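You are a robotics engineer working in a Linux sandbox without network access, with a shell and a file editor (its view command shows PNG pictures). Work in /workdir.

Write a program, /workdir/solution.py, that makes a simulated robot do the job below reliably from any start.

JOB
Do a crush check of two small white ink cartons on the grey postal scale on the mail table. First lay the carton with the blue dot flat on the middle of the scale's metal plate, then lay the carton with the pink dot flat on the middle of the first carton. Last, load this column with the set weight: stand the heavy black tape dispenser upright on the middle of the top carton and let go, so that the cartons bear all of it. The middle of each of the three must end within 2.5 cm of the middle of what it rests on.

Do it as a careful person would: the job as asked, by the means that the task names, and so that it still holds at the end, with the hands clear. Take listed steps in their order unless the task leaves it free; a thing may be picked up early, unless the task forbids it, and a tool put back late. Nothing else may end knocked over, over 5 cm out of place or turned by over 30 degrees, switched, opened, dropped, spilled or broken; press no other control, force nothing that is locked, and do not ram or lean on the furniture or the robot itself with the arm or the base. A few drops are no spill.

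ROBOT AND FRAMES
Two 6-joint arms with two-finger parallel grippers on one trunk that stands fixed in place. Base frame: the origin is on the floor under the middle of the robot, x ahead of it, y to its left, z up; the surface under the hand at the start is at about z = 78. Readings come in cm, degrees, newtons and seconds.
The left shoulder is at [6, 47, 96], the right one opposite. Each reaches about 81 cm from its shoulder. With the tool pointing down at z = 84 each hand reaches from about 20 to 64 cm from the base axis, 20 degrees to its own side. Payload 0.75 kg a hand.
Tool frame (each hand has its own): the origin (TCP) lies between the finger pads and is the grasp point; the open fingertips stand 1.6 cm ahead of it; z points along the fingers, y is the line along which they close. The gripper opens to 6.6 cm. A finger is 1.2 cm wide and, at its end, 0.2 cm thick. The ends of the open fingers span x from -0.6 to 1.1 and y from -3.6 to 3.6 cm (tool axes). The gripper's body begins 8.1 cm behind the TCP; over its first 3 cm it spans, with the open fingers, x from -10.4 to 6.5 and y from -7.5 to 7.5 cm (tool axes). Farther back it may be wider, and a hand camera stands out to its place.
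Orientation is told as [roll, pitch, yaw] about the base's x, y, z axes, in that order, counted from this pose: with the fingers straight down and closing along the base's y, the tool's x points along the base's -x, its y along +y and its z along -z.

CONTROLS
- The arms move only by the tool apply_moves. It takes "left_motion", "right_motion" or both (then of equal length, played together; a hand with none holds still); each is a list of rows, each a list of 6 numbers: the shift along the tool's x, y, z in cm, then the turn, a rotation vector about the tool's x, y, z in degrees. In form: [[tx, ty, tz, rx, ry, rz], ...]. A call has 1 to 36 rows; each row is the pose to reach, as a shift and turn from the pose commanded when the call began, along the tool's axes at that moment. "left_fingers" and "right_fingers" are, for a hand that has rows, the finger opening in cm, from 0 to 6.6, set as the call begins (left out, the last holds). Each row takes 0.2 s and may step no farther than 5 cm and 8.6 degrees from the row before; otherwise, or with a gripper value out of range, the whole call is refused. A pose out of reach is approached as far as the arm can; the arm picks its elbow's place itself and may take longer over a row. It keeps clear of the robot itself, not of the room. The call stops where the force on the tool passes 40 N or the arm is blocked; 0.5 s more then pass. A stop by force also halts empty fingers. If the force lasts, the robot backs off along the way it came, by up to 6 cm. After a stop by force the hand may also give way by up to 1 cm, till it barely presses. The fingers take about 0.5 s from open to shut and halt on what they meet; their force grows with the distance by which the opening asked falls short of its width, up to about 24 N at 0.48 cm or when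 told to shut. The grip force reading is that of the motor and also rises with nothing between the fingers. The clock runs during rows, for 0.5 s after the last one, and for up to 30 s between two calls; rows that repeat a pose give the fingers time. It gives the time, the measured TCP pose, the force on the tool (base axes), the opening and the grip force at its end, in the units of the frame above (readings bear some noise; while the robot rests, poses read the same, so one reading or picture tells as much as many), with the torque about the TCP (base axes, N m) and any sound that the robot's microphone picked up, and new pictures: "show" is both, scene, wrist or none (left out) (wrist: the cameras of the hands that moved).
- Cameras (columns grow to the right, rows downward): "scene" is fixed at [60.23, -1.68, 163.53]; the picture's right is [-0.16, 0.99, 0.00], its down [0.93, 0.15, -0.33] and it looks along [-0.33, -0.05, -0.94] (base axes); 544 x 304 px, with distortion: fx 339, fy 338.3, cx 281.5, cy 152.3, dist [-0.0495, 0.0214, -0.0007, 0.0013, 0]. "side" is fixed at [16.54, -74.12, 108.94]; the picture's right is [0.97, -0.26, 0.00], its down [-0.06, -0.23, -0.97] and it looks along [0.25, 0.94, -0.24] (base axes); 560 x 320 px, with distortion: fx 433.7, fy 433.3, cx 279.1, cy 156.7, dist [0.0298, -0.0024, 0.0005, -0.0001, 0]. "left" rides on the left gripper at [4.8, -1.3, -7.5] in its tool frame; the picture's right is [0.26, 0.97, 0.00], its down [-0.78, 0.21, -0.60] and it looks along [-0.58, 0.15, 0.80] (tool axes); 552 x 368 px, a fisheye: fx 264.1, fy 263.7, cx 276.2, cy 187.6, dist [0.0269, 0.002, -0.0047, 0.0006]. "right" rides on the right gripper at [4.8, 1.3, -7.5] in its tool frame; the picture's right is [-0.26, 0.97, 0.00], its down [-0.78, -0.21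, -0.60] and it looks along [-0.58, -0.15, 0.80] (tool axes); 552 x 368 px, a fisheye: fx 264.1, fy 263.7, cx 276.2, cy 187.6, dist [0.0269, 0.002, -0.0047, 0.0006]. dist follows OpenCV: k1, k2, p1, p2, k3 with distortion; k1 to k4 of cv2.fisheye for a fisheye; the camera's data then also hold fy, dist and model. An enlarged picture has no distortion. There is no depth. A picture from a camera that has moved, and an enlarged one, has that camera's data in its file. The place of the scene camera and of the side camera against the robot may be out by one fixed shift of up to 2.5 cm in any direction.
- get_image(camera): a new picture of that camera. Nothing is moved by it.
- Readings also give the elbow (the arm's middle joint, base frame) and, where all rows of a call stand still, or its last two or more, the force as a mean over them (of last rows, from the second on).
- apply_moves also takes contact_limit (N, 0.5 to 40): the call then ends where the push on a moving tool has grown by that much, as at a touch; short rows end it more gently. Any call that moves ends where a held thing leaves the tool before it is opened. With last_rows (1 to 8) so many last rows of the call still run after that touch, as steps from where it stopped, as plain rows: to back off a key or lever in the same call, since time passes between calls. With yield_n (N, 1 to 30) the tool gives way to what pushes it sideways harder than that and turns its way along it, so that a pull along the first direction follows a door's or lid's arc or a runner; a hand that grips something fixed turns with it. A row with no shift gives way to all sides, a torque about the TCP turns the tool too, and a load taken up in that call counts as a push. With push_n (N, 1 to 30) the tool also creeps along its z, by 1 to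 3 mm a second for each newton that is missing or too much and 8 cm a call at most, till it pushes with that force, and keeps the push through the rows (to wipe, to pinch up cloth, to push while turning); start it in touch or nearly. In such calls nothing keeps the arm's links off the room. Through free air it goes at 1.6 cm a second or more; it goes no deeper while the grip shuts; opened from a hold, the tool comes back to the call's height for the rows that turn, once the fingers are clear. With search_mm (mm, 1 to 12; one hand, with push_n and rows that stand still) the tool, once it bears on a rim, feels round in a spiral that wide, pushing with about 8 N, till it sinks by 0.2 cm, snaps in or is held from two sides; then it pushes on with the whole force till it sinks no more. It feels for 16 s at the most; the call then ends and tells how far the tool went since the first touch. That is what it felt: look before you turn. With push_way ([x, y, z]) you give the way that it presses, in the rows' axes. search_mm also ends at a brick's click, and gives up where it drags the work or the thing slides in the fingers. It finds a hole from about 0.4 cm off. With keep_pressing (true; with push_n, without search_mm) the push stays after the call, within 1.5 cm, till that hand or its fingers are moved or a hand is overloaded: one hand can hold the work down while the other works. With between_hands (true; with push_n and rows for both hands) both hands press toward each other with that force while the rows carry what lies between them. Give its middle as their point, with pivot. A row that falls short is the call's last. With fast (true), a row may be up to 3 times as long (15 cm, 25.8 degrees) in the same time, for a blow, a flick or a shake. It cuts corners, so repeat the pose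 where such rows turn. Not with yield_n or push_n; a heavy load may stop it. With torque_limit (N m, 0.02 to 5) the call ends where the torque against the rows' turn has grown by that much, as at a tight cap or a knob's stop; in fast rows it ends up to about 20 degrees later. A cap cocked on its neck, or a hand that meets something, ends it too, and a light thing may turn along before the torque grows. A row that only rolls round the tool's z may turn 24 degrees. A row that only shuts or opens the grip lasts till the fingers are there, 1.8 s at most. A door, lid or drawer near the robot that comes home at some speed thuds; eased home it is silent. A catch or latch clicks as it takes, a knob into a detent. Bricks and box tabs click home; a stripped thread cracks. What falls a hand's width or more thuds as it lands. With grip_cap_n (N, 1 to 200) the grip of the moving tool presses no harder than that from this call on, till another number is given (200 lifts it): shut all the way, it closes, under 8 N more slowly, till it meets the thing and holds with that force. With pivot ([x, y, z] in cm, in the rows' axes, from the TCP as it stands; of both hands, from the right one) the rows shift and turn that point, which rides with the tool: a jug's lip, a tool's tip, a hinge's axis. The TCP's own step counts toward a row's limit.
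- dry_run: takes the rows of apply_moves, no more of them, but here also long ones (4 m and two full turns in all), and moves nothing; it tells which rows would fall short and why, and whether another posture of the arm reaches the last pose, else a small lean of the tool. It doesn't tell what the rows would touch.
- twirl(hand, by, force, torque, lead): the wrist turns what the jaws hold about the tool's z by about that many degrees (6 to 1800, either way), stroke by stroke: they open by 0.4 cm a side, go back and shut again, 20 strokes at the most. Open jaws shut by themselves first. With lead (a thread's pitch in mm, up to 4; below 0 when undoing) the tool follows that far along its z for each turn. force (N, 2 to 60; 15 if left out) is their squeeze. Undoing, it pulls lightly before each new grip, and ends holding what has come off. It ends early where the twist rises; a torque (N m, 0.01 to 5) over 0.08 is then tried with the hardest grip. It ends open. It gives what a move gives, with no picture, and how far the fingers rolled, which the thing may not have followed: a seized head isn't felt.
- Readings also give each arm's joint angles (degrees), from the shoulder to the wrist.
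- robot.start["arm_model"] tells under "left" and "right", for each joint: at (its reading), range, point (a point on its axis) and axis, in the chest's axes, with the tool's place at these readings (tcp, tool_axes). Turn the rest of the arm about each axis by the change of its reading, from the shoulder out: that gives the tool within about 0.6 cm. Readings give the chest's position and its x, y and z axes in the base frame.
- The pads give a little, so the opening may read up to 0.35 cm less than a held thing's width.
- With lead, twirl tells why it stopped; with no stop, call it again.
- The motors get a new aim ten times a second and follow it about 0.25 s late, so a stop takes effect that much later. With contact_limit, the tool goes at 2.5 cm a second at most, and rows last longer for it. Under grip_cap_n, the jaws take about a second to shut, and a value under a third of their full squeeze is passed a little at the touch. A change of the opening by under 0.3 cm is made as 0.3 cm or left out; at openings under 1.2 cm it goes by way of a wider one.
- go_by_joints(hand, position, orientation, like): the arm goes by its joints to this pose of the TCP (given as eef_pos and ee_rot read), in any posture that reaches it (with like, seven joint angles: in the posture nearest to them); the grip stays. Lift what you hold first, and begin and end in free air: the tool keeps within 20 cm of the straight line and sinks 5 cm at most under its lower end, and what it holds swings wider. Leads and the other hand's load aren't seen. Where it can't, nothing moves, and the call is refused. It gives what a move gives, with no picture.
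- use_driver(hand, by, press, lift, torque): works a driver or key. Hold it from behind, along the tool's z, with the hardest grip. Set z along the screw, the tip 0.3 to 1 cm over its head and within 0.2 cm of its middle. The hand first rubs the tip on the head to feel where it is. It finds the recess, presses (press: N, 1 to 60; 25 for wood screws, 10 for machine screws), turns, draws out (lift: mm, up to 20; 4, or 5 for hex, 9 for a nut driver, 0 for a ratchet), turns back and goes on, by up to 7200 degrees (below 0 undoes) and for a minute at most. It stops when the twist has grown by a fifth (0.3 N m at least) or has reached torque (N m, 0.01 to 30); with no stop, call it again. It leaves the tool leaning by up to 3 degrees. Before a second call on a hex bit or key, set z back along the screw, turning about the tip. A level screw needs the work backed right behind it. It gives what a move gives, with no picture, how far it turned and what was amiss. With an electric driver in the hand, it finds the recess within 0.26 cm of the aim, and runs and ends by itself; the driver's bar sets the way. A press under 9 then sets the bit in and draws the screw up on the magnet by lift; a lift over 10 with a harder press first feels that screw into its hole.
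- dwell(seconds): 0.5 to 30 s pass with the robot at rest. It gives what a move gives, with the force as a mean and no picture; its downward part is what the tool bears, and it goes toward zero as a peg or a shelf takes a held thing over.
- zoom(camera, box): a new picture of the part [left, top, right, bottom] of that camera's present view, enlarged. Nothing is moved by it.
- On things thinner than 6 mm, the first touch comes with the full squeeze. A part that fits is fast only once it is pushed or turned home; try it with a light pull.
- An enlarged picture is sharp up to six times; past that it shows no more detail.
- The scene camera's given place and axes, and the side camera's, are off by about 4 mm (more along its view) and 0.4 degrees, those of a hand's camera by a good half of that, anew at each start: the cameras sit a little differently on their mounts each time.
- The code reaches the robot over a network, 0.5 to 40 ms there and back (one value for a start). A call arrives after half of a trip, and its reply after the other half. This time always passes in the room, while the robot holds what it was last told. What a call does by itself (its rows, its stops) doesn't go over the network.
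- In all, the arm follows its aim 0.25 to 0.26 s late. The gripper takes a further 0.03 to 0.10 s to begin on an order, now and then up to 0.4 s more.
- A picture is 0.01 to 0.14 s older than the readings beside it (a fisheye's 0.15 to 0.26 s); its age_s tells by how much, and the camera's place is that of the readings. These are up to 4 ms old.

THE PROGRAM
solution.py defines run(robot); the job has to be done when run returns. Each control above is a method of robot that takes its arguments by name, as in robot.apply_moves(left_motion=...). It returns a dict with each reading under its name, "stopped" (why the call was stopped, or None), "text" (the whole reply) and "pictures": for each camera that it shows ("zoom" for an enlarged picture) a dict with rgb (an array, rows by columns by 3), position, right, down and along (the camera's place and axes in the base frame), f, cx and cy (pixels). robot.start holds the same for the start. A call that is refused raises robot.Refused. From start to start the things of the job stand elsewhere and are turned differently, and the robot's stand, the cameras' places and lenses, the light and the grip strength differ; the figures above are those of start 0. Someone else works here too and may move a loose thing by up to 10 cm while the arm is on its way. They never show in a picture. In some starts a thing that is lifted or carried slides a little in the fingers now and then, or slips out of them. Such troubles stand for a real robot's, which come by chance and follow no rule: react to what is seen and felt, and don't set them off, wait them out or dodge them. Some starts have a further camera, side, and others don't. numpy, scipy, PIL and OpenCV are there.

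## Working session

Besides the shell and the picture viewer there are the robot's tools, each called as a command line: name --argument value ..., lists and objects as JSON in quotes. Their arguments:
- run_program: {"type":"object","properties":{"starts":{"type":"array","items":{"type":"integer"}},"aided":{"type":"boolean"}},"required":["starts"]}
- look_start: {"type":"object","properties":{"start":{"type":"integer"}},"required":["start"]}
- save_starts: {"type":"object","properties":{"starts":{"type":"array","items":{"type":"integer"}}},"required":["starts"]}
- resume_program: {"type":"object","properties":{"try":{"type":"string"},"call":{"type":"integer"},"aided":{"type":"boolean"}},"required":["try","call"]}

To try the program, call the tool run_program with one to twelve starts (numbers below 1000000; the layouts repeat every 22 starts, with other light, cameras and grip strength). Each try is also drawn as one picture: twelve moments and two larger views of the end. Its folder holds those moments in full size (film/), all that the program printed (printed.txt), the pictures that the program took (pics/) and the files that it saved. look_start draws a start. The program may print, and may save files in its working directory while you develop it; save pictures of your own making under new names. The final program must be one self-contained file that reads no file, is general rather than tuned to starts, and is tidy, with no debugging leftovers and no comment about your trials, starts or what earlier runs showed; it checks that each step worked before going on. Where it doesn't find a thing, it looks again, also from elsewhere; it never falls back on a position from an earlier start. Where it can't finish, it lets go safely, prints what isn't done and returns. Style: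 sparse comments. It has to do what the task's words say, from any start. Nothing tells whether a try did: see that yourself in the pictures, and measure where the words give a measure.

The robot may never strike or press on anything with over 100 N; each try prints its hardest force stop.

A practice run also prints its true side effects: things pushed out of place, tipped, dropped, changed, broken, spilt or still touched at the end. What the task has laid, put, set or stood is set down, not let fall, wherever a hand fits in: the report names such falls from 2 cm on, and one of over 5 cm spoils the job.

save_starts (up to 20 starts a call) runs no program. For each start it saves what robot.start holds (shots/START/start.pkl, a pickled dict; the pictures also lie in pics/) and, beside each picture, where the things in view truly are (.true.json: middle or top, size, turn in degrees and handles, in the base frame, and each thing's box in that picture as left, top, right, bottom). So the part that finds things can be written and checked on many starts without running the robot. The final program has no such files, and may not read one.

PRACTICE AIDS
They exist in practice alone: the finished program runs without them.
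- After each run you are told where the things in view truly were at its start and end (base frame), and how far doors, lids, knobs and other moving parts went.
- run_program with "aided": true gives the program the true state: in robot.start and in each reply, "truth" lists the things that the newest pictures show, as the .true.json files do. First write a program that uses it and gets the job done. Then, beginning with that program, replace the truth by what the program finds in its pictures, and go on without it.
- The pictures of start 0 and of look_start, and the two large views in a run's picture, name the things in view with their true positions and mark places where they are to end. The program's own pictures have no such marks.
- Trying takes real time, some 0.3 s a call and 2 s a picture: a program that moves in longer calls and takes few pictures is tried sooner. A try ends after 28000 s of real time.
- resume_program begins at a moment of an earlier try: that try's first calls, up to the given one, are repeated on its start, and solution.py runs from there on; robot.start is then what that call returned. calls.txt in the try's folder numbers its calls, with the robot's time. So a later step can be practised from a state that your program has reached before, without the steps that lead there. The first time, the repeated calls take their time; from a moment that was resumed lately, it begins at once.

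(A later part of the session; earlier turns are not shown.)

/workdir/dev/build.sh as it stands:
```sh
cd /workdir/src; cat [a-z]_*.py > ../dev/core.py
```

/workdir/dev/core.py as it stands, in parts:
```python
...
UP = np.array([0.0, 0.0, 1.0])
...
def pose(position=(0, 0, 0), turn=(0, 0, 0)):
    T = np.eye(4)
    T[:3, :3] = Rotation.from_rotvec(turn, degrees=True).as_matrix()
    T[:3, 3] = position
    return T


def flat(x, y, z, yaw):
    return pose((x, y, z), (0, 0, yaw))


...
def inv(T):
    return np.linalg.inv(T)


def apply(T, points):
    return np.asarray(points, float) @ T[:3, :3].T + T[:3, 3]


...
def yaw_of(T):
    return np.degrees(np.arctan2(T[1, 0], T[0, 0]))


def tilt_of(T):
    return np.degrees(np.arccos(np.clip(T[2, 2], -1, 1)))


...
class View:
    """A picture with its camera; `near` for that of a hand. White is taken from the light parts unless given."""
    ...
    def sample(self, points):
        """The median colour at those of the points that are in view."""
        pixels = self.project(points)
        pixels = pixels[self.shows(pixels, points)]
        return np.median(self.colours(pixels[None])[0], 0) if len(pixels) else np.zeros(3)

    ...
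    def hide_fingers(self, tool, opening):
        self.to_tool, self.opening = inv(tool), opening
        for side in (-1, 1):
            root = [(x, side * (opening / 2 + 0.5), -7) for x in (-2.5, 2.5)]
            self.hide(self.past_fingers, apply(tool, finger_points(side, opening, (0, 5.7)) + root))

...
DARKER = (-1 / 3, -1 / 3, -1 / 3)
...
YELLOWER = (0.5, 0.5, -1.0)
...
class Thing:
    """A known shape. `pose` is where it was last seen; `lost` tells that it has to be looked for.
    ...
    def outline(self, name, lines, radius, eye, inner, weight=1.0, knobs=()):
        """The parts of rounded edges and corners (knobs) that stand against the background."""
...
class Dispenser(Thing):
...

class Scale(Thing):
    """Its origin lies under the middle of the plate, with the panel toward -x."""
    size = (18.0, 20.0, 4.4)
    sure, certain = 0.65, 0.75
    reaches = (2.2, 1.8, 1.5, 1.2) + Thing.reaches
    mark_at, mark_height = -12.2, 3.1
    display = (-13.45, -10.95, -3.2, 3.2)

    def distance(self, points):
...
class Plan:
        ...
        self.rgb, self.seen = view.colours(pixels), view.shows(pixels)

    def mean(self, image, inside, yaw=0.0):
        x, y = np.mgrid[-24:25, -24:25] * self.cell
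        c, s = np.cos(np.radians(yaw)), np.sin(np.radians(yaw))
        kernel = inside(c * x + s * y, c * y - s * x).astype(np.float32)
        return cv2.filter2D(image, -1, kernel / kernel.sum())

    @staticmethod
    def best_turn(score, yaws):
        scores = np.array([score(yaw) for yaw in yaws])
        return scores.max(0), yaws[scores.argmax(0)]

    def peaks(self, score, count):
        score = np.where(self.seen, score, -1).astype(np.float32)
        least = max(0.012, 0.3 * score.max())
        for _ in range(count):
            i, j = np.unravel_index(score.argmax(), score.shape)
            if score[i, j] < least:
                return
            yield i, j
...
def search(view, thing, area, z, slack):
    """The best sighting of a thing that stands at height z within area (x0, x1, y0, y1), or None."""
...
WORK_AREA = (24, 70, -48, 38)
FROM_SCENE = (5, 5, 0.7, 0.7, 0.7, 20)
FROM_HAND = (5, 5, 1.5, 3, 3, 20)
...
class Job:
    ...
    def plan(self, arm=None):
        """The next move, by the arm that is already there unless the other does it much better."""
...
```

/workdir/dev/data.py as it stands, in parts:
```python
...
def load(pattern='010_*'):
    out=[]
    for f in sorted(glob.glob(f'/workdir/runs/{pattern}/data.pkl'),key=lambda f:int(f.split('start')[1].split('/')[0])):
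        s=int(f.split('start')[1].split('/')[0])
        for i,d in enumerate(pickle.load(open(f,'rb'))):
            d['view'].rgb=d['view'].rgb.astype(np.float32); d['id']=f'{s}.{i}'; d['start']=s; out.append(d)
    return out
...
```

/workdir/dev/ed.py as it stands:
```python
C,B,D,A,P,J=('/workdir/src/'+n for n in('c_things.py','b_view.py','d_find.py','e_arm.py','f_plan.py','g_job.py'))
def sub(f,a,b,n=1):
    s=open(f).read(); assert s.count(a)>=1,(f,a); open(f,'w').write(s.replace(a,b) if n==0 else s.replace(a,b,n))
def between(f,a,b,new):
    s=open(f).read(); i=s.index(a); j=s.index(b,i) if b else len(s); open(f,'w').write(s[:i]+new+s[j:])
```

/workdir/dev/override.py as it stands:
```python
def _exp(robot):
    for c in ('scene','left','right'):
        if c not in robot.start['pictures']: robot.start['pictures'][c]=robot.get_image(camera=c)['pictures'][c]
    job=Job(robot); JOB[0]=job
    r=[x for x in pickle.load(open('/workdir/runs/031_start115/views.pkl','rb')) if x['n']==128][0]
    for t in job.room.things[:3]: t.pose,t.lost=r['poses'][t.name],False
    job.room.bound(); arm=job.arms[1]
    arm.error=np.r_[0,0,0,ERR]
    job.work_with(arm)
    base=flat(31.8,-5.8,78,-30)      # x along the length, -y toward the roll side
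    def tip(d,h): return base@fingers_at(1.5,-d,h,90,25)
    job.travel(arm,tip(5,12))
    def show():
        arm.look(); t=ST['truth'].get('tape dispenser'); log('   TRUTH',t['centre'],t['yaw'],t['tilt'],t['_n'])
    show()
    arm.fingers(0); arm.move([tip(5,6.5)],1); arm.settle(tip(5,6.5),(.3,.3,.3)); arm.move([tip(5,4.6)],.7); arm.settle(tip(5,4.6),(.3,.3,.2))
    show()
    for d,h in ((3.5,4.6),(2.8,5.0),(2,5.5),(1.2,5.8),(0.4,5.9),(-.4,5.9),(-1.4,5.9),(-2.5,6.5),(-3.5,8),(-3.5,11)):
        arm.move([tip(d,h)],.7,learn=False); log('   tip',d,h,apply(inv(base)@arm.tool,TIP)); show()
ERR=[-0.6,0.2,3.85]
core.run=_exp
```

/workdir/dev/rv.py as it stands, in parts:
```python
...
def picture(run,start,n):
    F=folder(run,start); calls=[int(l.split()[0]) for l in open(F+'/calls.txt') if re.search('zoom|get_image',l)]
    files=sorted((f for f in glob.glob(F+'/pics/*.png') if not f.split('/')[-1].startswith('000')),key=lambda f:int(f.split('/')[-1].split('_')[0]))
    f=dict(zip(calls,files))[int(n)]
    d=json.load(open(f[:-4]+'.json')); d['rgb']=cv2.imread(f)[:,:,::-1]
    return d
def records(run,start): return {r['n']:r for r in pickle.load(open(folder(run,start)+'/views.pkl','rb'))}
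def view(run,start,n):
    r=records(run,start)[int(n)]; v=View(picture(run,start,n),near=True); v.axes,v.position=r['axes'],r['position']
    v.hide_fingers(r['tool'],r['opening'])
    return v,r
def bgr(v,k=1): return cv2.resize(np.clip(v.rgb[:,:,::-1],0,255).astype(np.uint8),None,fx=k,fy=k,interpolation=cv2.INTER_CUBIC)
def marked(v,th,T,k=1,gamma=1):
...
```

View /tmp/m.png

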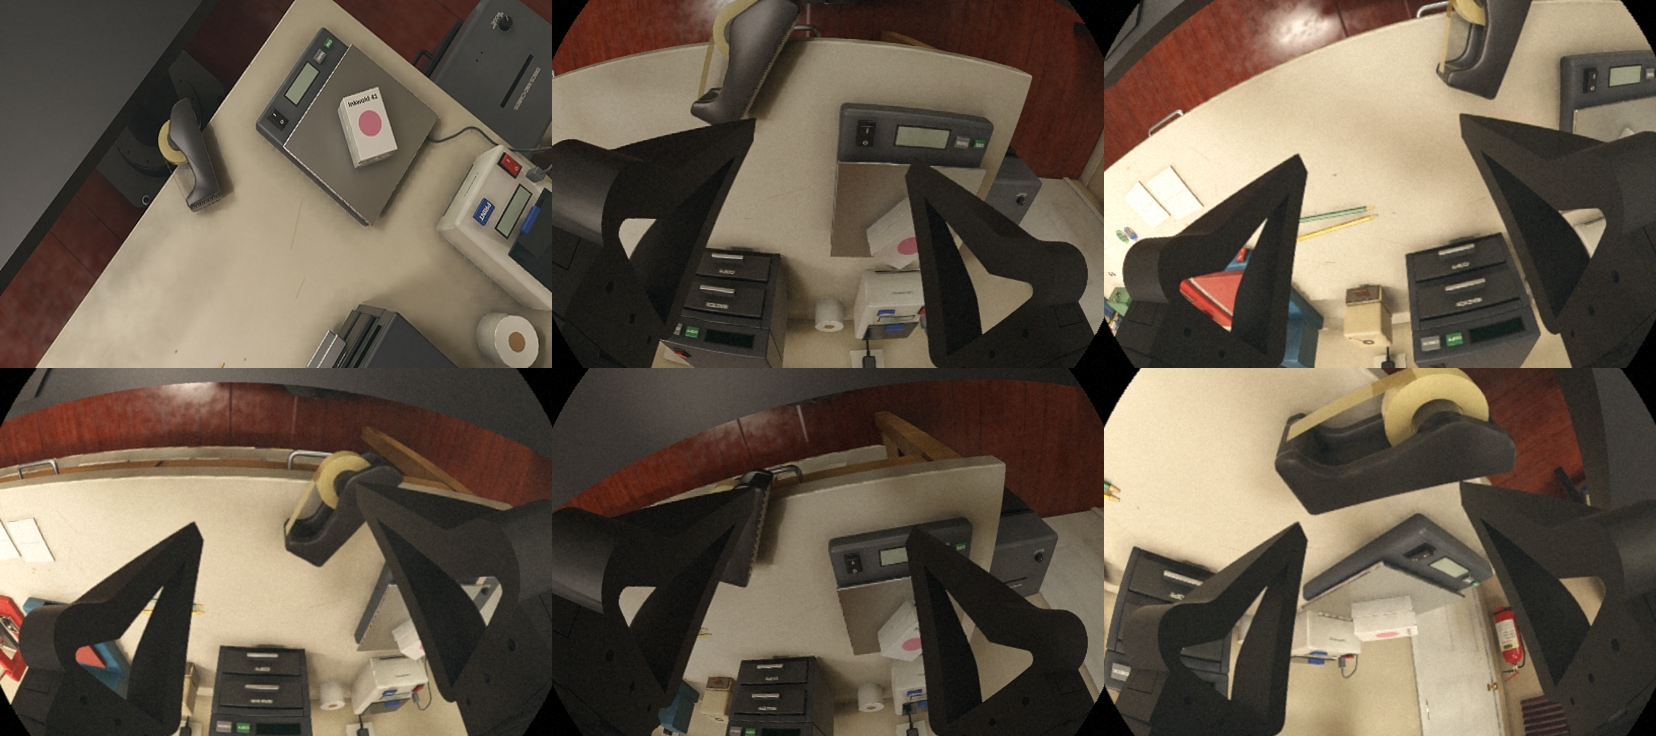

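```bash
cd /workdir/dev; cp -r ../src src_ctx8; mv override.py override_push.py; cat > /tmp/e.py <<'E'
from ed import *
sub(C,'''class Scale(Thing):''','''class Toppled(Thing):
    """The dispenser on its side, with its top toward `side` * y. `turn` is the dispenser's own frame in this one."""
    sure, certain, blur = 0.45, 0.8, 2.0
    mark_height, look_height = 3.9, 9.0

    def __init__(self, dispenser, side):
        super().__init__(dispenser.name)
        self.dispenser, self.side = dispenser, side
        self.turn = pose(dispenser.half * UP, (-90 * side, 0, 0))
        self.hub = np.array([dispenser.roll[0], side * dispenser.roll[1], 0])

    def distance(self, points):
        return self.dispenser.distance(apply(inv(self.turn), points))

    def ring(self, radius, z):
        a = np.linspace(0, np.pi, 25)
        return self.hub + np.c_[radius * np.cos(a), self.side * radius * np.sin(a), np.full(25, z)]

    def edges(self, eye):
        loop = np.vstack([self.dispenser.wall, self.dispenser.wall[:1]]) * (1, self.side)
        return [self.outline("rim", [np.insert(loop, 2, z, axis=1) for z in (0.5, 5.26)], 0.5, eye, DARKER),
                self.outline("mark", [self.ring(3.33, z) for z in (1.89, 3.87)], 0, eye, YELLOWER)]

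    def tint(self, view, T):
        tape = view.sample(apply(T, self.ring(2.8, 3.87)[6:-6]))
        wall = view.sample(apply(T, [(x, 1.5 * self.side, 5.76) for x in range(-5, 6)]))
        return np.clip((tape - wall) @ YELLOWER / (tape.mean() + 60) / 0.1, 0, 1) * (wall.mean() < tape.mean())

    def likeness(self, plan):
        grey = plan.rgb.mean(-1)
        yellow = plan.rgb @ np.float32(YELLOWER) / (grey + 60)

        def score(yaw):
            def arc(inner, outer):
                return plan.mean(yellow, lambda x, y: (np.hypot(x, y) > inner) & (np.hypot(x, y) < outer) & (self.side * y > 1.3), yaw)
            wall = plan.mean(grey, lambda x, y: (x > -3) & (abs(self.side * y + 2.2) < 1), yaw)
            return (arc(2, 3.2) - arc(4, 5)) * np.clip(1 - wall / (grey.mean() + 20), 0.05, 1)

        return plan.best_turn(score, np.arange(0, 360, 15))

    def guesses(self, view, mark, slack):
        return [mark @ flat(0, 0, 0, turn) @ pose(-self.hub) for turn in (0, -12, 12, -24, 24)]


class Scale(Thing):''')
E
PYTHONPATH=/workdir/dev:$PYTHONPATH python3 /tmp/e.py; sh build.sh; cat > /tmp/v2.py <<'E'
from rv import *
import time
D=Dispenser('d'); S=[Toppled(D,s) for s in (1,-1)]
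ims=[]
vs=[View(picture(31,115,n)) for n in (134,135,136)]+[view(31,115,n)[0] for n in (138,143,149,152)]
v=View(picture(36,115,3+163) if 0 else json.load(open('/workdir/runs/036_start115/pics/169_right.json'))|{'rgb':cv2.imread('/workdir/runs/036_start115/pics/169_right.png')[:,:,::-1]},True)
r=records(36,115)[3]; v.axes,v.position=r['axes'],r['position']; v.hide_fingers(r['tool'],r['opening']); vs.append(v)
for k,v in enumerate(vs):
    best=None
    for s in S:
        t=time.time(); seen=search(v,s,WORK_AREA,78,FROM_HAND if v.near else FROM_SCENE)
        print(k,s.side,None if seen is None else (seen.pose[:3,3],round(yaw_of(seen.pose)),round(tilt_of(seen.pose),1),np.round([seen.quality,seen.mark,seen.rim,seen.tint,seen.shown],2)),round(time.time()-t,1))
        if seen and (best is None or seen.quality>best[0].quality): best=seen,s
    ims.append(cv2.resize(marked(v,best[1],best[0].pose) if best else bgr(v),(480,320)))
cv2.imwrite('/tmp/m.png',np.vstack([np.hstack(ims[:4]),np.hstack(ims[4:])]))
E
PYTHONPATH=/workdir/dev:$PYTHONPATH python3 /tmp/v2.py
```

```text
0 1 (array([26.95, -4.59, 77.99]), 146, np.float64(0.0), array([0.76, 0.9 , 0.84, 1.  , 0.61])) 1.1
0 -1 (array([31.55, -7.59, 78.09]), -30, np.float64(0.4), array([0.7 , 0.77, 0.9 , 1.  , 0.95])) 1.1
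1 1 (array([27.23, -4.52, 77.94]), 144, np.float64(0.1), array([0.51, 0.86, 0.6 , 1.  , 1.  ])) 1.1
1 -1 (array([30.92, -6.47, 77.87]), -20, np.float64(0.1), array([0.51, 0.96, 0.53, 1.  , 1.  ])) 1.1
2 1 (array([27.13, -4.41, 78.02]), 144, np.float64(0.0), array([0.53, 0.9 , 0.59, 1.  , 1.  ])) 1.0
2 -1 (array([30.95, -6.44, 78.04]), -20, np.float64(0.0), array([0.48, 0.92, 0.52, 1.  , 1.  ])) 1.0
3 1 (array([ 22.35, -30.1 ,  77.15]), -102, np.float64(0.6), array([0.58, 0.71, 0.81, 1.  , 0.51])) 1.1
3 -1 (array([ 22.01, -24.08,  79.33]), 99, np.float64(0.5), array([0.58, 0.68, 0.85, 1.  , 0.45])) 1.1
4 1 (array([ 21.21, -49.82,  79.01]), -84, np.float64(2.2), array([0.23, 0.68, 0.7 , 0.48, 0.82])) 0.8
4 -1 (array([ 22.43, -15.37,  80.11]), 70, np.float64(1.3), array([0.24, 0.58, 0.42, 1.  , 0.45])) 0.9
5 1 (array([26.59, -2.93, 78.17]), 149, np.float64(0.2), array([0.41, 0.83, 0.5 , 1.  , 0.82])) 1.1
5 -1 (array([29.82, -3.27, 76.23]), 5, np.float64(2.2), array([0.5 , 0.96, 0.52, 1.  , 0.78])) 1.1
6 1 (array([23.16, 31.87, 77.31]), 159, np.float64(0.9), array([0.2 , 0.83, 0.63, 0.38, 0.78])) 0.8
6 -1 (array([26.59, 31.36, 76.5 ]), 2, np.float64(1.1), array([0.17, 0.53, 0.68, 0.47, 1.  ])) 0.8
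7 1 (array([ 35.41, -10.63,  78.61]), 65, np.float64(0.3), array([0.37, 0.57, 0.66, 1.  , 0.82])) 1.1
7 -1 (array([23.97, -4.46, 78.11]), 70, np.float64(1.3), array([0.29, 0.41, 0.73, 1.  , 0.62])) 1.1
```

View /tmp/m.png

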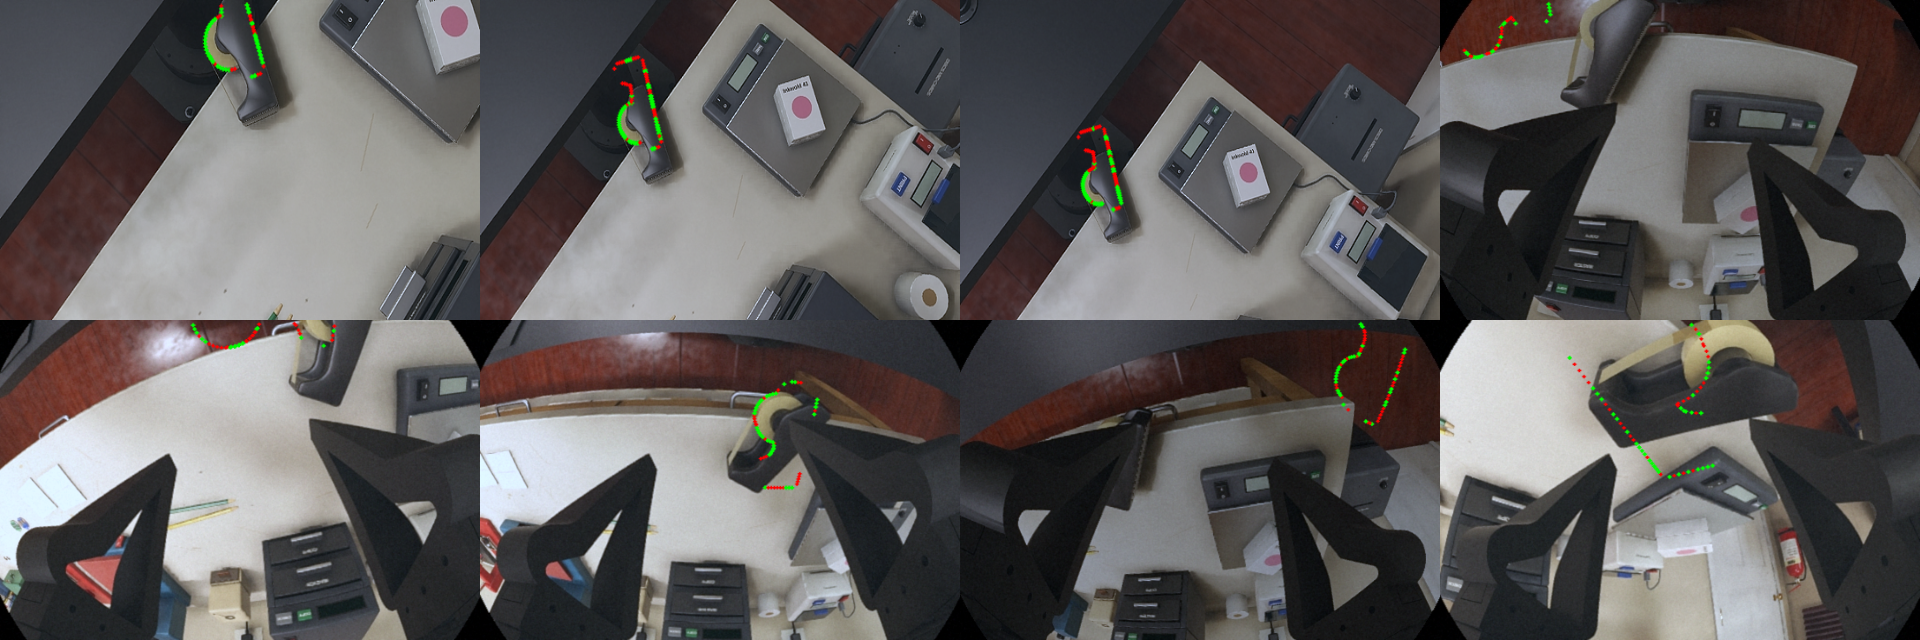

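```bash
cd /workdir/dev; cat > /tmp/e.py <<'E'
from ed import *
sub(C,'''    sure, certain, blur = 0.45, 0.8, 2.0
    mark_height, look_height = 3.9, 9.0
''','''    sure, certain, blur = 0.5, 0.8, 1.5
    reaches = (2.0, 1.6, 1.2) + Thing.reaches
    mark_height, look_height = 3.9, 9.0
''')
sub(C,'''        tape = view.sample(apply(T, self.ring(2.8, 3.87)[6:-6]))
        wall = view.sample(apply(T, [(x, 1.5 * self.side, 5.76) for x in range(-5, 6)]))
        return np.clip((tape - wall) @ YELLOWER / (tape.mean() + 60) / 0.1, 0, 1) * (wall.mean() < tape.mean())
''','''        tape = view.sample(apply(T, self.ring(2.8, 3.87)[6:-6]))
        wall = max(view.sample(apply(T, [(x, 1.5 * self.side, 5.76)])).mean() for x in (-5, 0, 5))
        return np.clip(self.yellow(tape) / 0.1, 0, 1) * (wall < tape.mean())
''')
sub(C,'''    def ring(self, radius, z):''','''    @staticmethod
    def yellow(rgb):
        return (rgb[..., :2].min(-1) - rgb[..., 2]) / (rgb.mean(-1) + 60)

    def ring(self, radius, z):''')
sub(C,'''        grey = plan.rgb.mean(-1)
        yellow = plan.rgb @ np.float32(YELLOWER) / (grey + 60)

        def score(yaw):
            def arc''','''        grey, yellow = plan.rgb.mean(-1), self.yellow(plan.rgb)

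        def score(yaw):
            def arc''')
E
PYTHONPATH=/workdir/dev:$PYTHONPATH python3 /tmp/e.py; sh build.sh; PYTHONPATH=/workdir/dev:$PYTHONPATH python3 /tmp/v2.py
```

```text
0 1 (array([26.95, -4.59, 77.99]), 146, np.float64(0.0), array([0.67, 0.87, 0.77, 1.  , 0.61])) 1.6
0 -1 (array([31.54, -7.59, 78.04]), -30, np.float64(0.4), array([0.71, 0.81, 0.88, 1.  , 0.95])) 1.4
1 1 (array([26.37, -4.72, 78.24]), 151, np.float64(0.2), array([0.43, 1.  , 0.43, 1.  , 1.  ])) 1.6
1 -1 (array([31.52, -7.62, 77.98]), -30, np.float64(0.2), array([0.66, 0.77, 0.86, 1.  , 1.  ])) 1.6
2 1 (array([27.27, -4.51, 77.97]), 144, np.float64(0.1), array([0.42, 0.75, 0.56, 1.  , 1.  ])) 1.5
2 -1 (array([31.71, -7.51, 78.26]), -32, np.float64(0.1), array([0.64, 0.81, 0.79, 1.  , 1.  ])) 1.6
3 1 (array([21.66,  5.68, 75.97]), -86, np.float64(1.3), array([0.47, 0.62, 0.76, 1.  , 0.6 ])) 1.5
3 -1 (array([21.52, 11.3 , 78.01]), 86, np.float64(2.6), array([0.41, 0.64, 0.64, 1.  , 0.65])) 1.5
4 1 (array([ 23.71, -47.1 ,  77.44]), -61, np.float64(1.2), array([0.25, 0.78, 0.42, 0.76, 1.  ])) 1.1
4 -1 (array([31.48, -5.5 , 77.13]), -29, np.float64(0.9), array([0.17, 0.17, 1.  , 1.  , 0.64])) 1.0
5 1 (array([27.67, -3.57, 79.77]), 132, np.float64(1.2), array([0.49, 0.86, 0.57, 1.  , 0.74])) 1.5
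5 -1 (array([30.97, -5.47, 78.18]), -28, np.float64(1.4), array([0.73, 0.75, 0.98, 1.  , 0.84])) 1.5
6 1 (array([28.69, -9.9 , 78.31]), 29, np.float64(0.4), array([0.18, 0.54, 0.6 , 0.57, 0.53])) 1.0
6 -1 (array([27.53, -6.08, 80.18]), 131, np.float64(0.3), array([0.34, 0.75, 0.57, 0.8 , 0.66])) 1.5
7 1 (array([ 35.28, -10.82,  78.75]), 65, np.float64(0.9), array([0.29, 0.5 , 0.58, 1.  , 0.82])) 0.9
7 -1 (array([28.19, -3.27, 78.  ]), 23, np.float64(2.7), array([0.32, 0.69, 0.47, 1.  , 0.78])) 1.5
```

View /tmp/m.png

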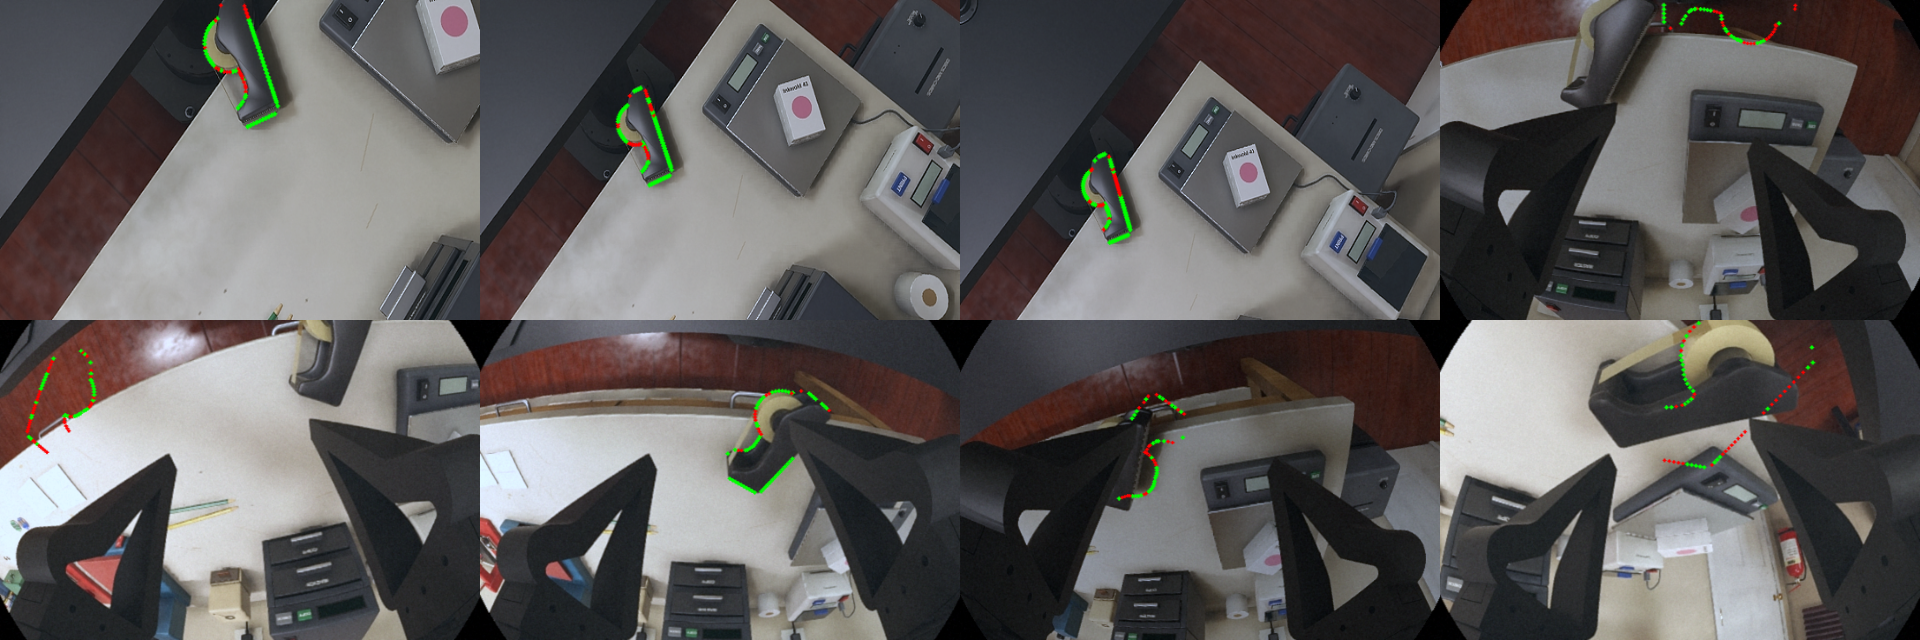

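run_program --starts '[134,135,136,137,138,139,140,141,142,143,144,145]' --aided true

```text
start 134: the program ran to its end; ended at 413 s after 211 calls; force stops 0; side effects: none; picture: runs/037_start134/film.png
truly, at the start (base frame, cm): cyan ink box middle [33.7, -7.9, 79.2], turned 90.0 degrees; postal scale pan top [51.0, 17.0, 82.4], turned -90.0 degrees; magenta ink box middle [56.2, 2.2, 79.2], turned 90.0 degrees; tape dispenser middle [39.2, -20.2, 81.6], turned -180.0 degrees; postal scale unit switch middle [38.8, 10.0, 81.5], turned to -7.0 degrees (shut -7.0, open 7.0); postal scale tare button middle [38.8, 22.2, 81.3], slid to -0.0 (shut 0.0, open 0.2); disc duplicator copy button middle [64.7, -14.0, 95.5], slid to -0.0 (shut 0.0, open 0.2); disc duplicator check button middle [64.7, -17.3, 95.5], slid to -0.0 (shut 0.0, open 0.2); postal scale power button middle [38.8, 24.8, 81.3], slid to -0.0 (shut 0.0, open 0.2); blunt pencil middle [52.0, -30.2, 78.4], turned -93.0 degrees; scale pan middle [51.0, 17.0, 82.1], slid to 0.05 (shut -0.1, open 0.7); postal scale middle [48.0, 17.0, 79.5], turned -90.0 degrees; disc duplicator power switch middle [69.0, -17.0, 98.5], turned to -7.0 degrees (shut -7.0, open 7.0); blunt pencil middle [55.0, -30.2, 78.4], turned -84.0 degrees; duplicator master tray middle [70.7, -11.0, 87.3], slid to 0.0 (shut 0.0, open 14.5); mail table far left drawer middle [48.3, -2.3, 65.6], slid to 0.0 (shut 0.0, open 35.2)
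truly, at the end (base frame, cm): cyan ink box middle [51.5, 17.1, 83.4], turned 59.0 degrees; postal scale pan top [51.0, 17.0, 82.2], turned -90.0 degrees; magenta ink box middle [51.3, 16.7, 85.8], turned 60.0 degrees; tape dispenser middle [51.3, 16.6, 90.6], turned 145.0 degrees; coaster with transfer middle [40.0, -56.0, 78.2], turned -85.0 degrees; postal scale power button middle [38.8, 24.8, 81.3], slid to -0.0 (shut 0.0, open 0.2); postal scale tare button middle [38.8, 22.2, 81.3], slid to -0.0 (shut 0.0, open 0.2); coaster with transfer middle [40.0, -67.0, 78.2], turned -80.0 degrees; coaster heat press power switch middle [55.5, -49.0, 80.1], turned to -7.0 degrees (shut -7.0, open 7.0); blunt pencil middle [52.0, -30.2, 78.4], turned -93.0 degrees; blunt pencil middle [55.0, -30.2, 78.4], turned -84.0 degrees; postal scale middle [48.0, 17.0, 79.5], turned -90.0 degrees; postal scale unit switch middle [38.8, 10.0, 81.5], turned to -7.0 degrees (shut -7.0, open 7.0); scale pan middle [51.0, 17.0, 81.9], slid to 0.23 (shut -0.1, open 0.7)
truly, parts that move: postal scale unit switch turns from -7 (shut) to 7 (open) degrees: -7 at the start, -7 to -7 on the way, -7 at the end; postal scale tare button slides from 0 (shut) to 2 (open) mm: -0 at the start, -0 to -0 on the way, -0 at the end; disc duplicator copy button slides from 0 (shut) to 2 (open) mm: -0 at the start, -0 to -0 on the way, -0 at the end; disc duplicator check button slides from 0 (shut) to 2 (open) mm: -0 at the start, -0 to -0 on the way, -0 at the end; postal scale power button slides from 0 (shut) to 2 (open) mm: -0 at the start, -0 to -0 on the way, -0 at the end; scale pan slides from -1 (shut) to 7 (open) mm: 0.5 at the start, 0.5 to 4 on the way, 2.3 at the end; disc duplicator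 power switch turns from -7 (shut) to 7 (open) degrees: -7 at the start, -7 to -7 on the way, -7 at the end; duplicator master tray slides from 0 (shut) to 145 (open) mm: 0 at the start, 0 to 0 on the way, 0 at the end
relay: blue carton, right hand
stack: blue carton, left hand
no way to take the blue carton
no way to take the blue carton
pull: pink carton, right hand
relay: pink carton, right hand
stack: pink carton, left hand
relay: tape dispenser, right hand
stack: tape dispenser, left hand
done

start 135: the program ran to its end; ended at 304 s after 167 calls; force stops 0; side effects: none; picture: runs/037_start135/film.png
truly, at the start (base frame, cm): cyan ink box middle [37.6, -2.0, 79.2], turned 90.0 degrees; postal scale pan top [56.0, 17.0, 82.4], turned -90.0 degrees; magenta ink box middle [54.4, 2.1, 79.2], turned 90.0 degrees; tape dispenser middle [50.8, -12.9, 81.6], turned -180.0 degrees; postal scale unit switch middle [43.8, 10.0, 81.5], turned to -7.0 degrees (shut -7.0, open 7.0); postal scale tare button middle [43.8, 22.2, 81.3], slid to -0.0 (shut 0.0, open 0.2); postal scale power button middle [43.8, 24.8, 81.3], slid to -0.0 (shut 0.0, open 0.2); blunt pencil middle [57.0, -30.2, 78.4], turned -93.0 degrees; disc duplicator copy button middle [69.7, -14.0, 95.5], slid to -0.0 (shut 0.0, open 0.2); disc duplicator check button middle [69.7, -17.3, 95.5], slid to -0.0 (shut 0.0, open 0.2); blunt pencil middle [60.0, -30.2, 78.4], turned -84.0 degrees; disc duplicator power switch middle [74.0, -17.0, 98.5], turned to -7.0 degrees (shut -7.0, open 7.0); postal scale middle [53.0, 17.0, 79.5], turned -90.0 degrees; scale pan middle [56.0, 17.0, 82.1], slid to 0.05 (shut -0.1, open 0.7); mail table far left drawer middle [53.3, -2.3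, 65.6], slid to 0.0 (shut 0.0, open 35.2); duplicator master tray middle [75.7, -11.0, 87.3], slid to 0.0 (shut 0.0, open 14.5)
truly, at the end (base frame, cm): cyan ink box middle [56.4, 17.5, 83.4], turned 61.0 degrees; postal scale pan top [56.0, 17.0, 82.2], turned -90.0 degrees; magenta ink box middle [56.5, 17.4, 85.8], turned 61.0 degrees; tape dispenser middle [56.8, 18.0, 90.6], turned 151.0 degrees; coaster with transfer middle [45.0, -56.0, 78.2], turned -85.0 degrees; postal scale power button middle [43.8, 24.8, 81.3], slid to -0.0 (shut 0.0, open 0.2); postal scale tare button middle [43.8, 22.2, 81.3], slid to -0.0 (shut 0.0, open 0.2); coaster with transfer middle [45.0, -67.0, 78.2], turned -80.0 degrees; coaster heat press power switch middle [60.5, -49.0, 80.1], turned to -7.0 degrees (shut -7.0, open 7.0); blunt pencil middle [57.0, -30.2, 78.4], turned -93.0 degrees
truly, parts that move: postal scale unit switch turns from -7 (shut) to 7 (open) degrees: -7 at the start, -7 to -7 on the way, -7 at the end; postal scale tare button slides from 0 (shut) to 2 (open) mm: -0 at the start, -0 to -0 on the way, -0 at the end; postal scale power button slides from 0 (shut) to 2 (open) mm: -0 at the start, -0 to -0 on the way, -0 at the end; disc duplicator copy button slides from 0 (shut) to 2 (open) mm: -0 at the start, -0 to -0 on the way, -0 at the end; disc duplicator check button slides from 0 (shut) to 2 (open) mm: -0 at the start, -0 to -0 on the way, -0 at the end; disc duplicator power switch turns from -7 (shut) to 7 (open) degrees: -7 at the start, -7 to -7 on the way, -7 at the end; scale pan slides from -1 (shut) to 7 (open) mm: 0.5 at the start, 0.5 to 3.6 on the way, 2.2 at the end; mail table far left drawer slides from 0 (shut) to 352 (open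) mm: 0 at the start, 0 to 0 on the way, 0 at the end
stack: blue carton, left hand
pull: pink carton, left hand
relay: pink carton, right hand
stack: pink carton, left hand
relay: tape dispenser, right hand
stack: tape dispenser, left hand
done

start 136: the program ran to its end; ended at 223 s after 128 calls; force stops 0; side effects: none; picture: runs/037_start136/film.png
truly, at the start (base frame, cm): cyan ink box middle [33.5, 0.7, 79.2], turned 90.0 degrees; postal scale pan top [51.0, 22.0, 82.4], turned -90.0 degrees; magenta ink box middle [51.6, 0.6, 79.2], turned 90.0 degrees; tape dispenser middle [54.5, -9.1, 81.6], turned -180.0 degrees; postal scale tare button middle [38.8, 27.2, 81.3], slid to -0.0 (shut 0.0, open 0.2); postal scale unit switch middle [38.8, 15.0, 81.5], turned to -7.0 degrees (shut -7.0, open 7.0); postal scale power button middle [38.8, 29.8, 81.3], slid to -0.0 (shut 0.0, open 0.2); scale pan middle [51.0, 22.0, 82.1], slid to 0.05 (shut -0.1, open 0.7); postal scale middle [48.0, 22.0, 79.5], turned -90.0 degrees; disc duplicator check button middle [64.7, -12.3, 95.5], slid to -0.0 (shut 0.0, open 0.2); disc duplicator copy button middle [64.7, -9.0, 95.5], slid to -0.0 (shut 0.0, open 0.2); blunt pencil middle [52.0, -25.2, 78.4], turned -93.0 degrees; disc duplicator power switch middle [69.0, -12.0, 98.5], turned to -7.0 degrees (shut -7.0, open 7.0); blunt pencil middle [55.0, -25.2, 78.4], turned -84.0 degrees; label printer print button middle [71.6, 23.0, 86.8], slid to -0.0 (shut 0.0, open 0.2); duplicator master tray middle [70.7, -6.0, 87.3], slid to 0.0 (shut 0.0, open 14.5)
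truly, at the end (base frame, cm): cyan ink box middle [51.3, 21.2, 83.4], turned 60.0 degrees; postal scale pan top [51.0, 22.0, 82.2], turned -90.0 degrees; magenta ink box middle [51.0, 20.7, 85.8], turned 60.0 degrees; tape dispenser middle [51.2, 21.3, 90.6], turned -29.0 degrees; coaster with transfer middle [40.0, -51.0, 78.2], turned -85.0 degrees; postal scale power button middle [38.8, 29.8, 81.3], slid to -0.0 (shut 0.0, open 0.2); postal scale tare button middle [38.8, 27.2, 81.3], slid to -0.0 (shut 0.0, open 0.2); coaster with transfer middle [40.0, -62.0, 78.2], turned -80.0 degrees; coaster heat press power switch middle [55.5, -44.0, 80.1], turned to -7.0 degrees (shut -7.0, open 7.0); postal scale unit switch middle [38.8, 15.0, 81.5], turned to -7.0 degrees (shut -7.0, open 7.0); postal scale middle [48.0, 22.0, 79.5], turned -90.0 degrees; scale pan middle [51.0, 22.0, 81.9], slid to 0.22 (shut -0.1, open 0.7); blunt pencil middle [52.0, -25.2, 78.4], turned -93.0 degrees; blunt pencil middle [55.0, -25.2, 78.4], turned -84.0 degrees
truly, parts that move: postal scale tare button slides from 0 (shut) to 2 (open) mm: -0 at the start, -0 to -0 on the way, -0 at the end; postal scale unit switch turns from -7 (shut) to 7 (open) degrees: -7 at the start, -7 to -7 on the way, -7 at the end; postal scale power button slides from 0 (shut) to 2 (open) mm: -0 at the start, -0 to -0 on the way, -0 at the end; scale pan slides from -1 (shut) to 7 (open) mm: 0.5 at the start, 0.5 to 4.2 on the way, 2.2 at the end; disc duplicator check button slides from 0 (shut) to 2 (open) mm: -0 at the start, -0 to -0 on the way, -0 at the end; disc duplicator copy button slides from 0 (shut) to 2 (open) mm: -0 at the start, -0 to -0 on the way, -0 at the end; disc duplicator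 power switch turns from -7 (shut) to 7 (open) degrees: -7 at the start, -7 to -7 on the way, -7 at the end; label printer print button slides from 0 (shut) to 2 (open) mm: -0 at the start, -0 to -0 on the way, -0 at the end
stack: blue carton, left hand
stack: pink carton, left hand
relay: tape dispenser, right hand
stack: tape dispenser, left hand
done

start 137: the program ran to its end; ended at 302 s after 165 calls; force stops 0; side effects: none; picture: runs/037_start137/film.png
truly, at the start (base frame, cm): cyan ink box middle [36.8, -3.2, 79.2], turned 90.0 degrees; postal scale pan top [51.0, 12.0, 82.4], turned -90.0 degrees; magenta ink box middle [55.4, -4.9, 79.2], turned 90.0 degrees; tape dispenser middle [43.2, -19.1, 81.6], turned -180.0 degrees; postal scale unit switch middle [38.8, 5.0, 81.5], turned to -7.0 degrees (shut -7.0, open 7.0); postal scale tare button middle [38.8, 17.2, 81.3], slid to -0.0 (shut 0.0, open 0.2); postal scale power button middle [38.8, 19.8, 81.3], slid to -0.0 (shut 0.0, open 0.2); postal scale middle [48.0, 12.0, 79.5], turned -90.0 degrees; scale pan middle [51.0, 12.0, 82.1], slid to 0.05 (shut -0.1, open 0.7); disc duplicator check button middle [64.7, -22.3, 95.5], slid to -0.0 (shut 0.0, open 0.2); disc duplicator copy button middle [64.7, -19.0, 95.5], slid to -0.0 (shut 0.0, open 0.2); blunt pencil middle [52.0, -35.2, 78.4], turned -93.0 degrees; blunt pencil middle [55.0, -35.2, 78.4], turned -84.0 degrees; disc duplicator power switch middle [69.0, -22.0, 98.5], turned to -7.0 degrees (shut -7.0, open 7.0); duplicator master tray middle [70.7, -16.0, 87.3], slid to 0.0 (shut 0.0, open 14.5); mail table far left drawer middle [48.3, -7.3, 65.6], slid to 0.0 (shut 0.0, open 35.2)
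truly, at the end (base frame, cm): cyan ink box middle [51.3, 12.0, 83.4], turned 54.0 degrees; postal scale pan top [51.0, 12.0, 82.2], turned -90.0 degrees; magenta ink box middle [51.5, 12.0, 85.8], turned 55.0 degrees; tape dispenser middle [51.7, 12.2, 90.6], turned 143.0 degrees; coaster with transfer middle [40.0, -61.0, 78.2], turned -85.0 degrees; postal scale power button middle [38.8, 19.8, 81.3], slid to -0.0 (shut 0.0, open 0.2); postal scale tare button middle [38.8, 17.2, 81.3], slid to -0.0 (shut 0.0, open 0.2); blunt pencil middle [52.0, -35.2, 78.4], turned -93.0 degrees; coaster heat press power switch middle [55.5, -54.0, 80.1], turned to -7.0 degrees (shut -7.0, open 7.0); coaster with transfer middle [40.0, -72.0, 78.2], turned -80.0 degrees; blunt pencil middle [55.0, -35.2, 78.4], turned -84.0 degrees
truly, parts that move: postal scale unit switch turns from -7 (shut) to 7 (open) degrees: -7 at the start, -7 to -7 on the way, -7 at the end; postal scale tare button slides from 0 (shut) to 2 (open) mm: -0 at the start, -0 to -0 on the way, -0 at the end; postal scale power button slides from 0 (shut) to 2 (open) mm: -0 at the start, -0 to -0 on the way, -0 at the end; scale pan slides from -1 (shut) to 7 (open) mm: 0.5 at the start, 0.5 to 3.3 on the way, 2.3 at the end; disc duplicator check button slides from 0 (shut) to 2 (open) mm: -0 at the start, -0 to -0 on the way, -0 at the end; disc duplicator copy button slides from 0 (shut) to 2 (open) mm: -0 at the start, -0 to -0 on the way, -0 at the end; disc duplicator power switch turns from -7 (shut) to 7 (open) degrees: -7 at the start, -7 to -7 on the way, -7 at the end; duplicator master tray slides from 0 (shut) to 145 (open) mm: 0 at the start, 0 to 0 on the way, 0 at the end
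stack: blue carton, left hand
relay: pink carton, right hand
stack: pink carton, left hand
relay: tape dispenser, right hand
stack: tape dispenser, left hand
the left arm was stopped
stack: tape dispenser, left hand
done

start 138: the program ran to its end; ended at 257 s after 145 calls; force stops 0; side effects: none; picture: runs/037_start138/film.png
truly, at the start (base frame, cm): cyan ink box middle [38.0, -10.5, 79.2], turned 90.0 degrees; postal scale pan top [51.0, 12.0, 82.4], turned -90.0 degrees; magenta ink box middle [43.0, -3.2, 79.2], turned 90.0 degrees; tape dispenser middle [36.4, -21.7, 81.6], turned -180.0 degrees; postal scale tare button middle [38.8, 17.2, 81.3], slid to -0.0 (shut 0.0, open 0.2); postal scale unit switch middle [38.8, 5.0, 81.5], turned to -7.0 degrees (shut -7.0, open 7.0); postal scale power button middle [38.8, 19.8, 81.3], slid to -0.0 (shut 0.0, open 0.2); postal scale middle [48.0, 12.0, 79.5], turned -90.0 degrees; scale pan middle [51.0, 12.0, 82.1], slid to 0.05 (shut -0.1, open 0.7); disc duplicator copy button middle [64.7, -19.0, 95.5], slid to -0.0 (shut 0.0, open 0.2); disc duplicator check button middle [64.7, -22.3, 95.5], slid to -0.0 (shut 0.0, open 0.2); blunt pencil middle [52.0, -35.2, 78.4], turned -93.0 degrees; disc duplicator power switch middle [69.0, -22.0, 98.5], turned to -7.0 degrees (shut -7.0, open 7.0); blunt pencil middle [55.0, -35.2, 78.4], turned -84.0 degrees; duplicator master tray middle [70.7, -16.0, 87.3], slid to 0.0 (shut 0.0, open 14.5); mail table far left drawer middle [48.3, -7.3, 65.6], slid to 0.0 (shut 0.0, open 35.2)
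truly, at the end (base frame, cm): cyan ink box middle [51.5, 12.6, 83.4], turned 53.0 degrees; postal scale pan top [51.0, 12.0, 82.2], turned -90.0 degrees; magenta ink box middle [51.5, 12.6, 85.8], turned 54.0 degrees; tape dispenser middle [52.0, 12.8, 90.6], turned 142.0 degrees; coaster with transfer middle [40.0, -61.0, 78.2], turned -85.0 degrees; postal scale power button middle [38.8, 19.8, 81.3], slid to -0.0 (shut 0.0, open 0.2); postal scale tare button middle [38.8, 17.2, 81.3], slid to -0.0 (shut 0.0, open 0.2); blunt pencil middle [52.0, -35.2, 78.4], turned -93.0 degrees; coaster heat press power switch middle [55.5, -54.0, 80.1], turned to -7.0 degrees (shut -7.0, open 7.0); coaster with transfer middle [40.0, -72.0, 78.2], turned -80.0 degrees; blunt pencil middle [55.0, -35.2, 78.4], turned -84.0 degrees
truly, parts that move: postal scale tare button slides from 0 (shut) to 2 (open) mm: -0 at the start, -0 to -0 on the way, -0 at the end; postal scale unit switch turns from -7 (shut) to 7 (open) degrees: -7 at the start, -7 to -7 on the way, -7 at the end; postal scale power button slides from 0 (shut) to 2 (open) mm: -0 at the start, -0 to -0 on the way, -0 at the end; scale pan slides from -1 (shut) to 7 (open) mm: 0.5 at the start, 0.5 to 3 on the way, 2.3 at the end; disc duplicator copy button slides from 0 (shut) to 2 (open) mm: -0 at the start, -0 to -0 on the way, -0 at the end; disc duplicator check button slides from 0 (shut) to 2 (open) mm: -0 at the start, -0 to -0 on the way, -0 at the end; disc duplicator power switch turns from -7 (shut) to 7 (open) degrees: -7 at the start, -7 to -7 on the way, -7 at the end; duplicator master tray slides from 0 (shut) to 145 (open) mm: 0 at the start, 0 to 0 on the way, 0 at the end
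relay: blue carton, right hand
stack: blue carton, left hand
stack: pink carton, left hand
relay: tape dispenser, right hand
stack: tape dispenser, left hand
done

start 139: the program ran to its end; ended at 277 s after 150 calls; force stops 0; side effects: none; picture: runs/037_start139/film.png
truly, at the start (base frame, cm): cyan ink box middle [34.2, -5.3, 79.2], turned 90.0 degrees; postal scale pan top [51.0, 17.0, 82.4], turned -90.0 degrees; magenta ink box middle [47.7, -1.8, 79.2], turned 90.0 degrees; tape dispenser middle [40.2, -12.6, 81.6], turned -180.0 degrees; postal scale unit switch middle [38.8, 10.0, 81.5], turned to -7.0 degrees (shut -7.0, open 7.0); postal scale tare button middle [38.8, 22.2, 81.3], slid to -0.0 (shut 0.0, open 0.2); postal scale power button middle [38.8, 24.8, 81.3], slid to -0.0 (shut 0.0, open 0.2); scale pan middle [51.0, 17.0, 82.1], slid to 0.05 (shut -0.1, open 0.7); postal scale middle [48.0, 17.0, 79.5], turned -90.0 degrees; disc duplicator check button middle [64.7, -17.3, 95.5], slid to -0.0 (shut 0.0, open 0.2); disc duplicator copy button middle [64.7, -14.0, 95.5], slid to -0.0 (shut 0.0, open 0.2); blunt pencil middle [52.0, -30.2, 78.4], turned -93.0 degrees; disc duplicator power switch middle [69.0, -17.0, 98.5], turned to -7.0 degrees (shut -7.0, open 7.0); blunt pencil middle [55.0, -30.2, 78.4], turned -84.0 degrees; label printer print button middle [71.6, 18.0, 86.8], slid to -0.0 (shut 0.0, open 0.2); mail table far left drawer middle [48.3, -2.3, 65.6], slid to 0.0 (shut 0.0, open 35.2)
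truly, at the end (base frame, cm): cyan ink box middle [51.5, 16.9, 83.4], turned 57.0 degrees; postal scale pan top [51.0, 17.0, 82.2], turned -90.0 degrees; magenta ink box middle [51.4, 17.1, 85.8], turned 57.0 degrees; tape dispenser middle [51.5, 16.8, 90.6], turned 146.0 degrees; coaster with transfer middle [40.0, -56.0, 78.2], turned -85.0 degrees; postal scale power button middle [38.8, 24.8, 81.3], slid to -0.0 (shut 0.0, open 0.2); postal scale tare button middle [38.8, 22.2, 81.3], slid to -0.0 (shut 0.0, open 0.2); coaster with transfer middle [40.0, -67.0, 78.2], turned -80.0 degrees; coaster heat press power switch middle [55.5, -49.0, 80.1], turned to -7.0 degrees (shut -7.0, open 7.0); blunt pencil middle [52.0, -30.2, 78.4], turned -93.0 degrees; blunt pencil middle [55.0, -30.2, 78.4], turned -84.0 degrees; postal scale middle [48.0, 17.0, 79.5], turned -90.0 degrees; postal scale unit switch middle [38.8, 10.0, 81.5], turned to -7.0 degrees (shut -7.0, open 7.0); scale pan middle [51.0, 17.0, 81.9], slid to 0.23 (shut -0.1, open 0.7)
truly, parts that move: postal scale unit switch turns from -7 (shut) to 7 (open) degrees: -7 at the start, -7 to -7 on the way, -7 at the end; postal scale tare button slides from 0 (shut) to 2 (open) mm: -0 at the start, -0 to -0 on the way, -0 at the end; postal scale power button slides from 0 (shut) to 2 (open) mm: -0 at the start, -0 to -0 on the way, -0 at the end; scale pan slides from -1 (shut) to 7 (open) mm: 0.5 at the start, 0.5 to 4.6 on the way, 2.3 at the end; disc duplicator check button slides from 0 (shut) to 2 (open) mm: -0 at the start, -0 to -0 on the way, -0 at the end; disc duplicator copy button slides from 0 (shut) to 2 (open) mm: -0 at the start, -0 to -0 on the way, -0 at the end; disc duplicator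 power switch turns from -7 (shut) to 7 (open) degrees: -7 at the start, -7 to -7 on the way, -7 at the end; label printer print button slides from 0 (shut) to 2 (open) mm: -0 at the start, -0 to -0 on the way, -0 at the end
stack: blue carton, left hand
stack: pink carton, left hand
relay: tape dispenser, right hand
the tape dispenser has slid in the fingers
relay: tape dispenser, right hand
stack: tape dispenser, left hand
done

start 140: the program ran to its end; ended at 300 s after 167 calls; force stops 0; side effects: none; picture: runs/037_start140/film.png
truly, at the start (base frame, cm): cyan ink box middle [44.8, -7.6, 79.2], turned 90.0 degrees; postal scale pan top [51.0, 12.0, 82.4], turned -90.0 degrees; magenta ink box middle [55.6, -20.2, 79.2], turned 90.0 degrees; tape dispenser middle [41.9, -17.9, 81.6], turned -180.0 degrees; postal scale unit switch middle [38.8, 5.0, 81.5], turned to -7.0 degrees (shut -7.0, open 7.0); postal scale tare button middle [38.8, 17.2, 81.3], slid to -0.0 (shut 0.0, open 0.2); disc duplicator check button middle [64.7, -22.3, 95.5], slid to -0.0 (shut 0.0, open 0.2); disc duplicator copy button middle [64.7, -19.0, 95.5], slid to -0.0 (shut 0.0, open 0.2); postal scale power button middle [38.8, 19.8, 81.3], slid to -0.0 (shut 0.0, open 0.2); blunt pencil middle [52.0, -35.2, 78.4], turned -93.0 degrees; disc duplicator power switch middle [69.0, -22.0, 98.5], turned to -7.0 degrees (shut -7.0, open 7.0); scale pan middle [51.0, 12.0, 82.1], slid to 0.05 (shut -0.1, open 0.7); postal scale middle [48.0, 12.0, 79.5], turned -90.0 degrees; blunt pencil middle [55.0, -35.2, 78.4], turned -84.0 degrees; duplicator master tray middle [70.7, -16.0, 87.3], slid to 0.0 (shut 0.0, open 14.5); duplicator copy tray middle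 [70.7, -16.0, 80.5], slid to 0.0 (shut 0.0, open 14.5)
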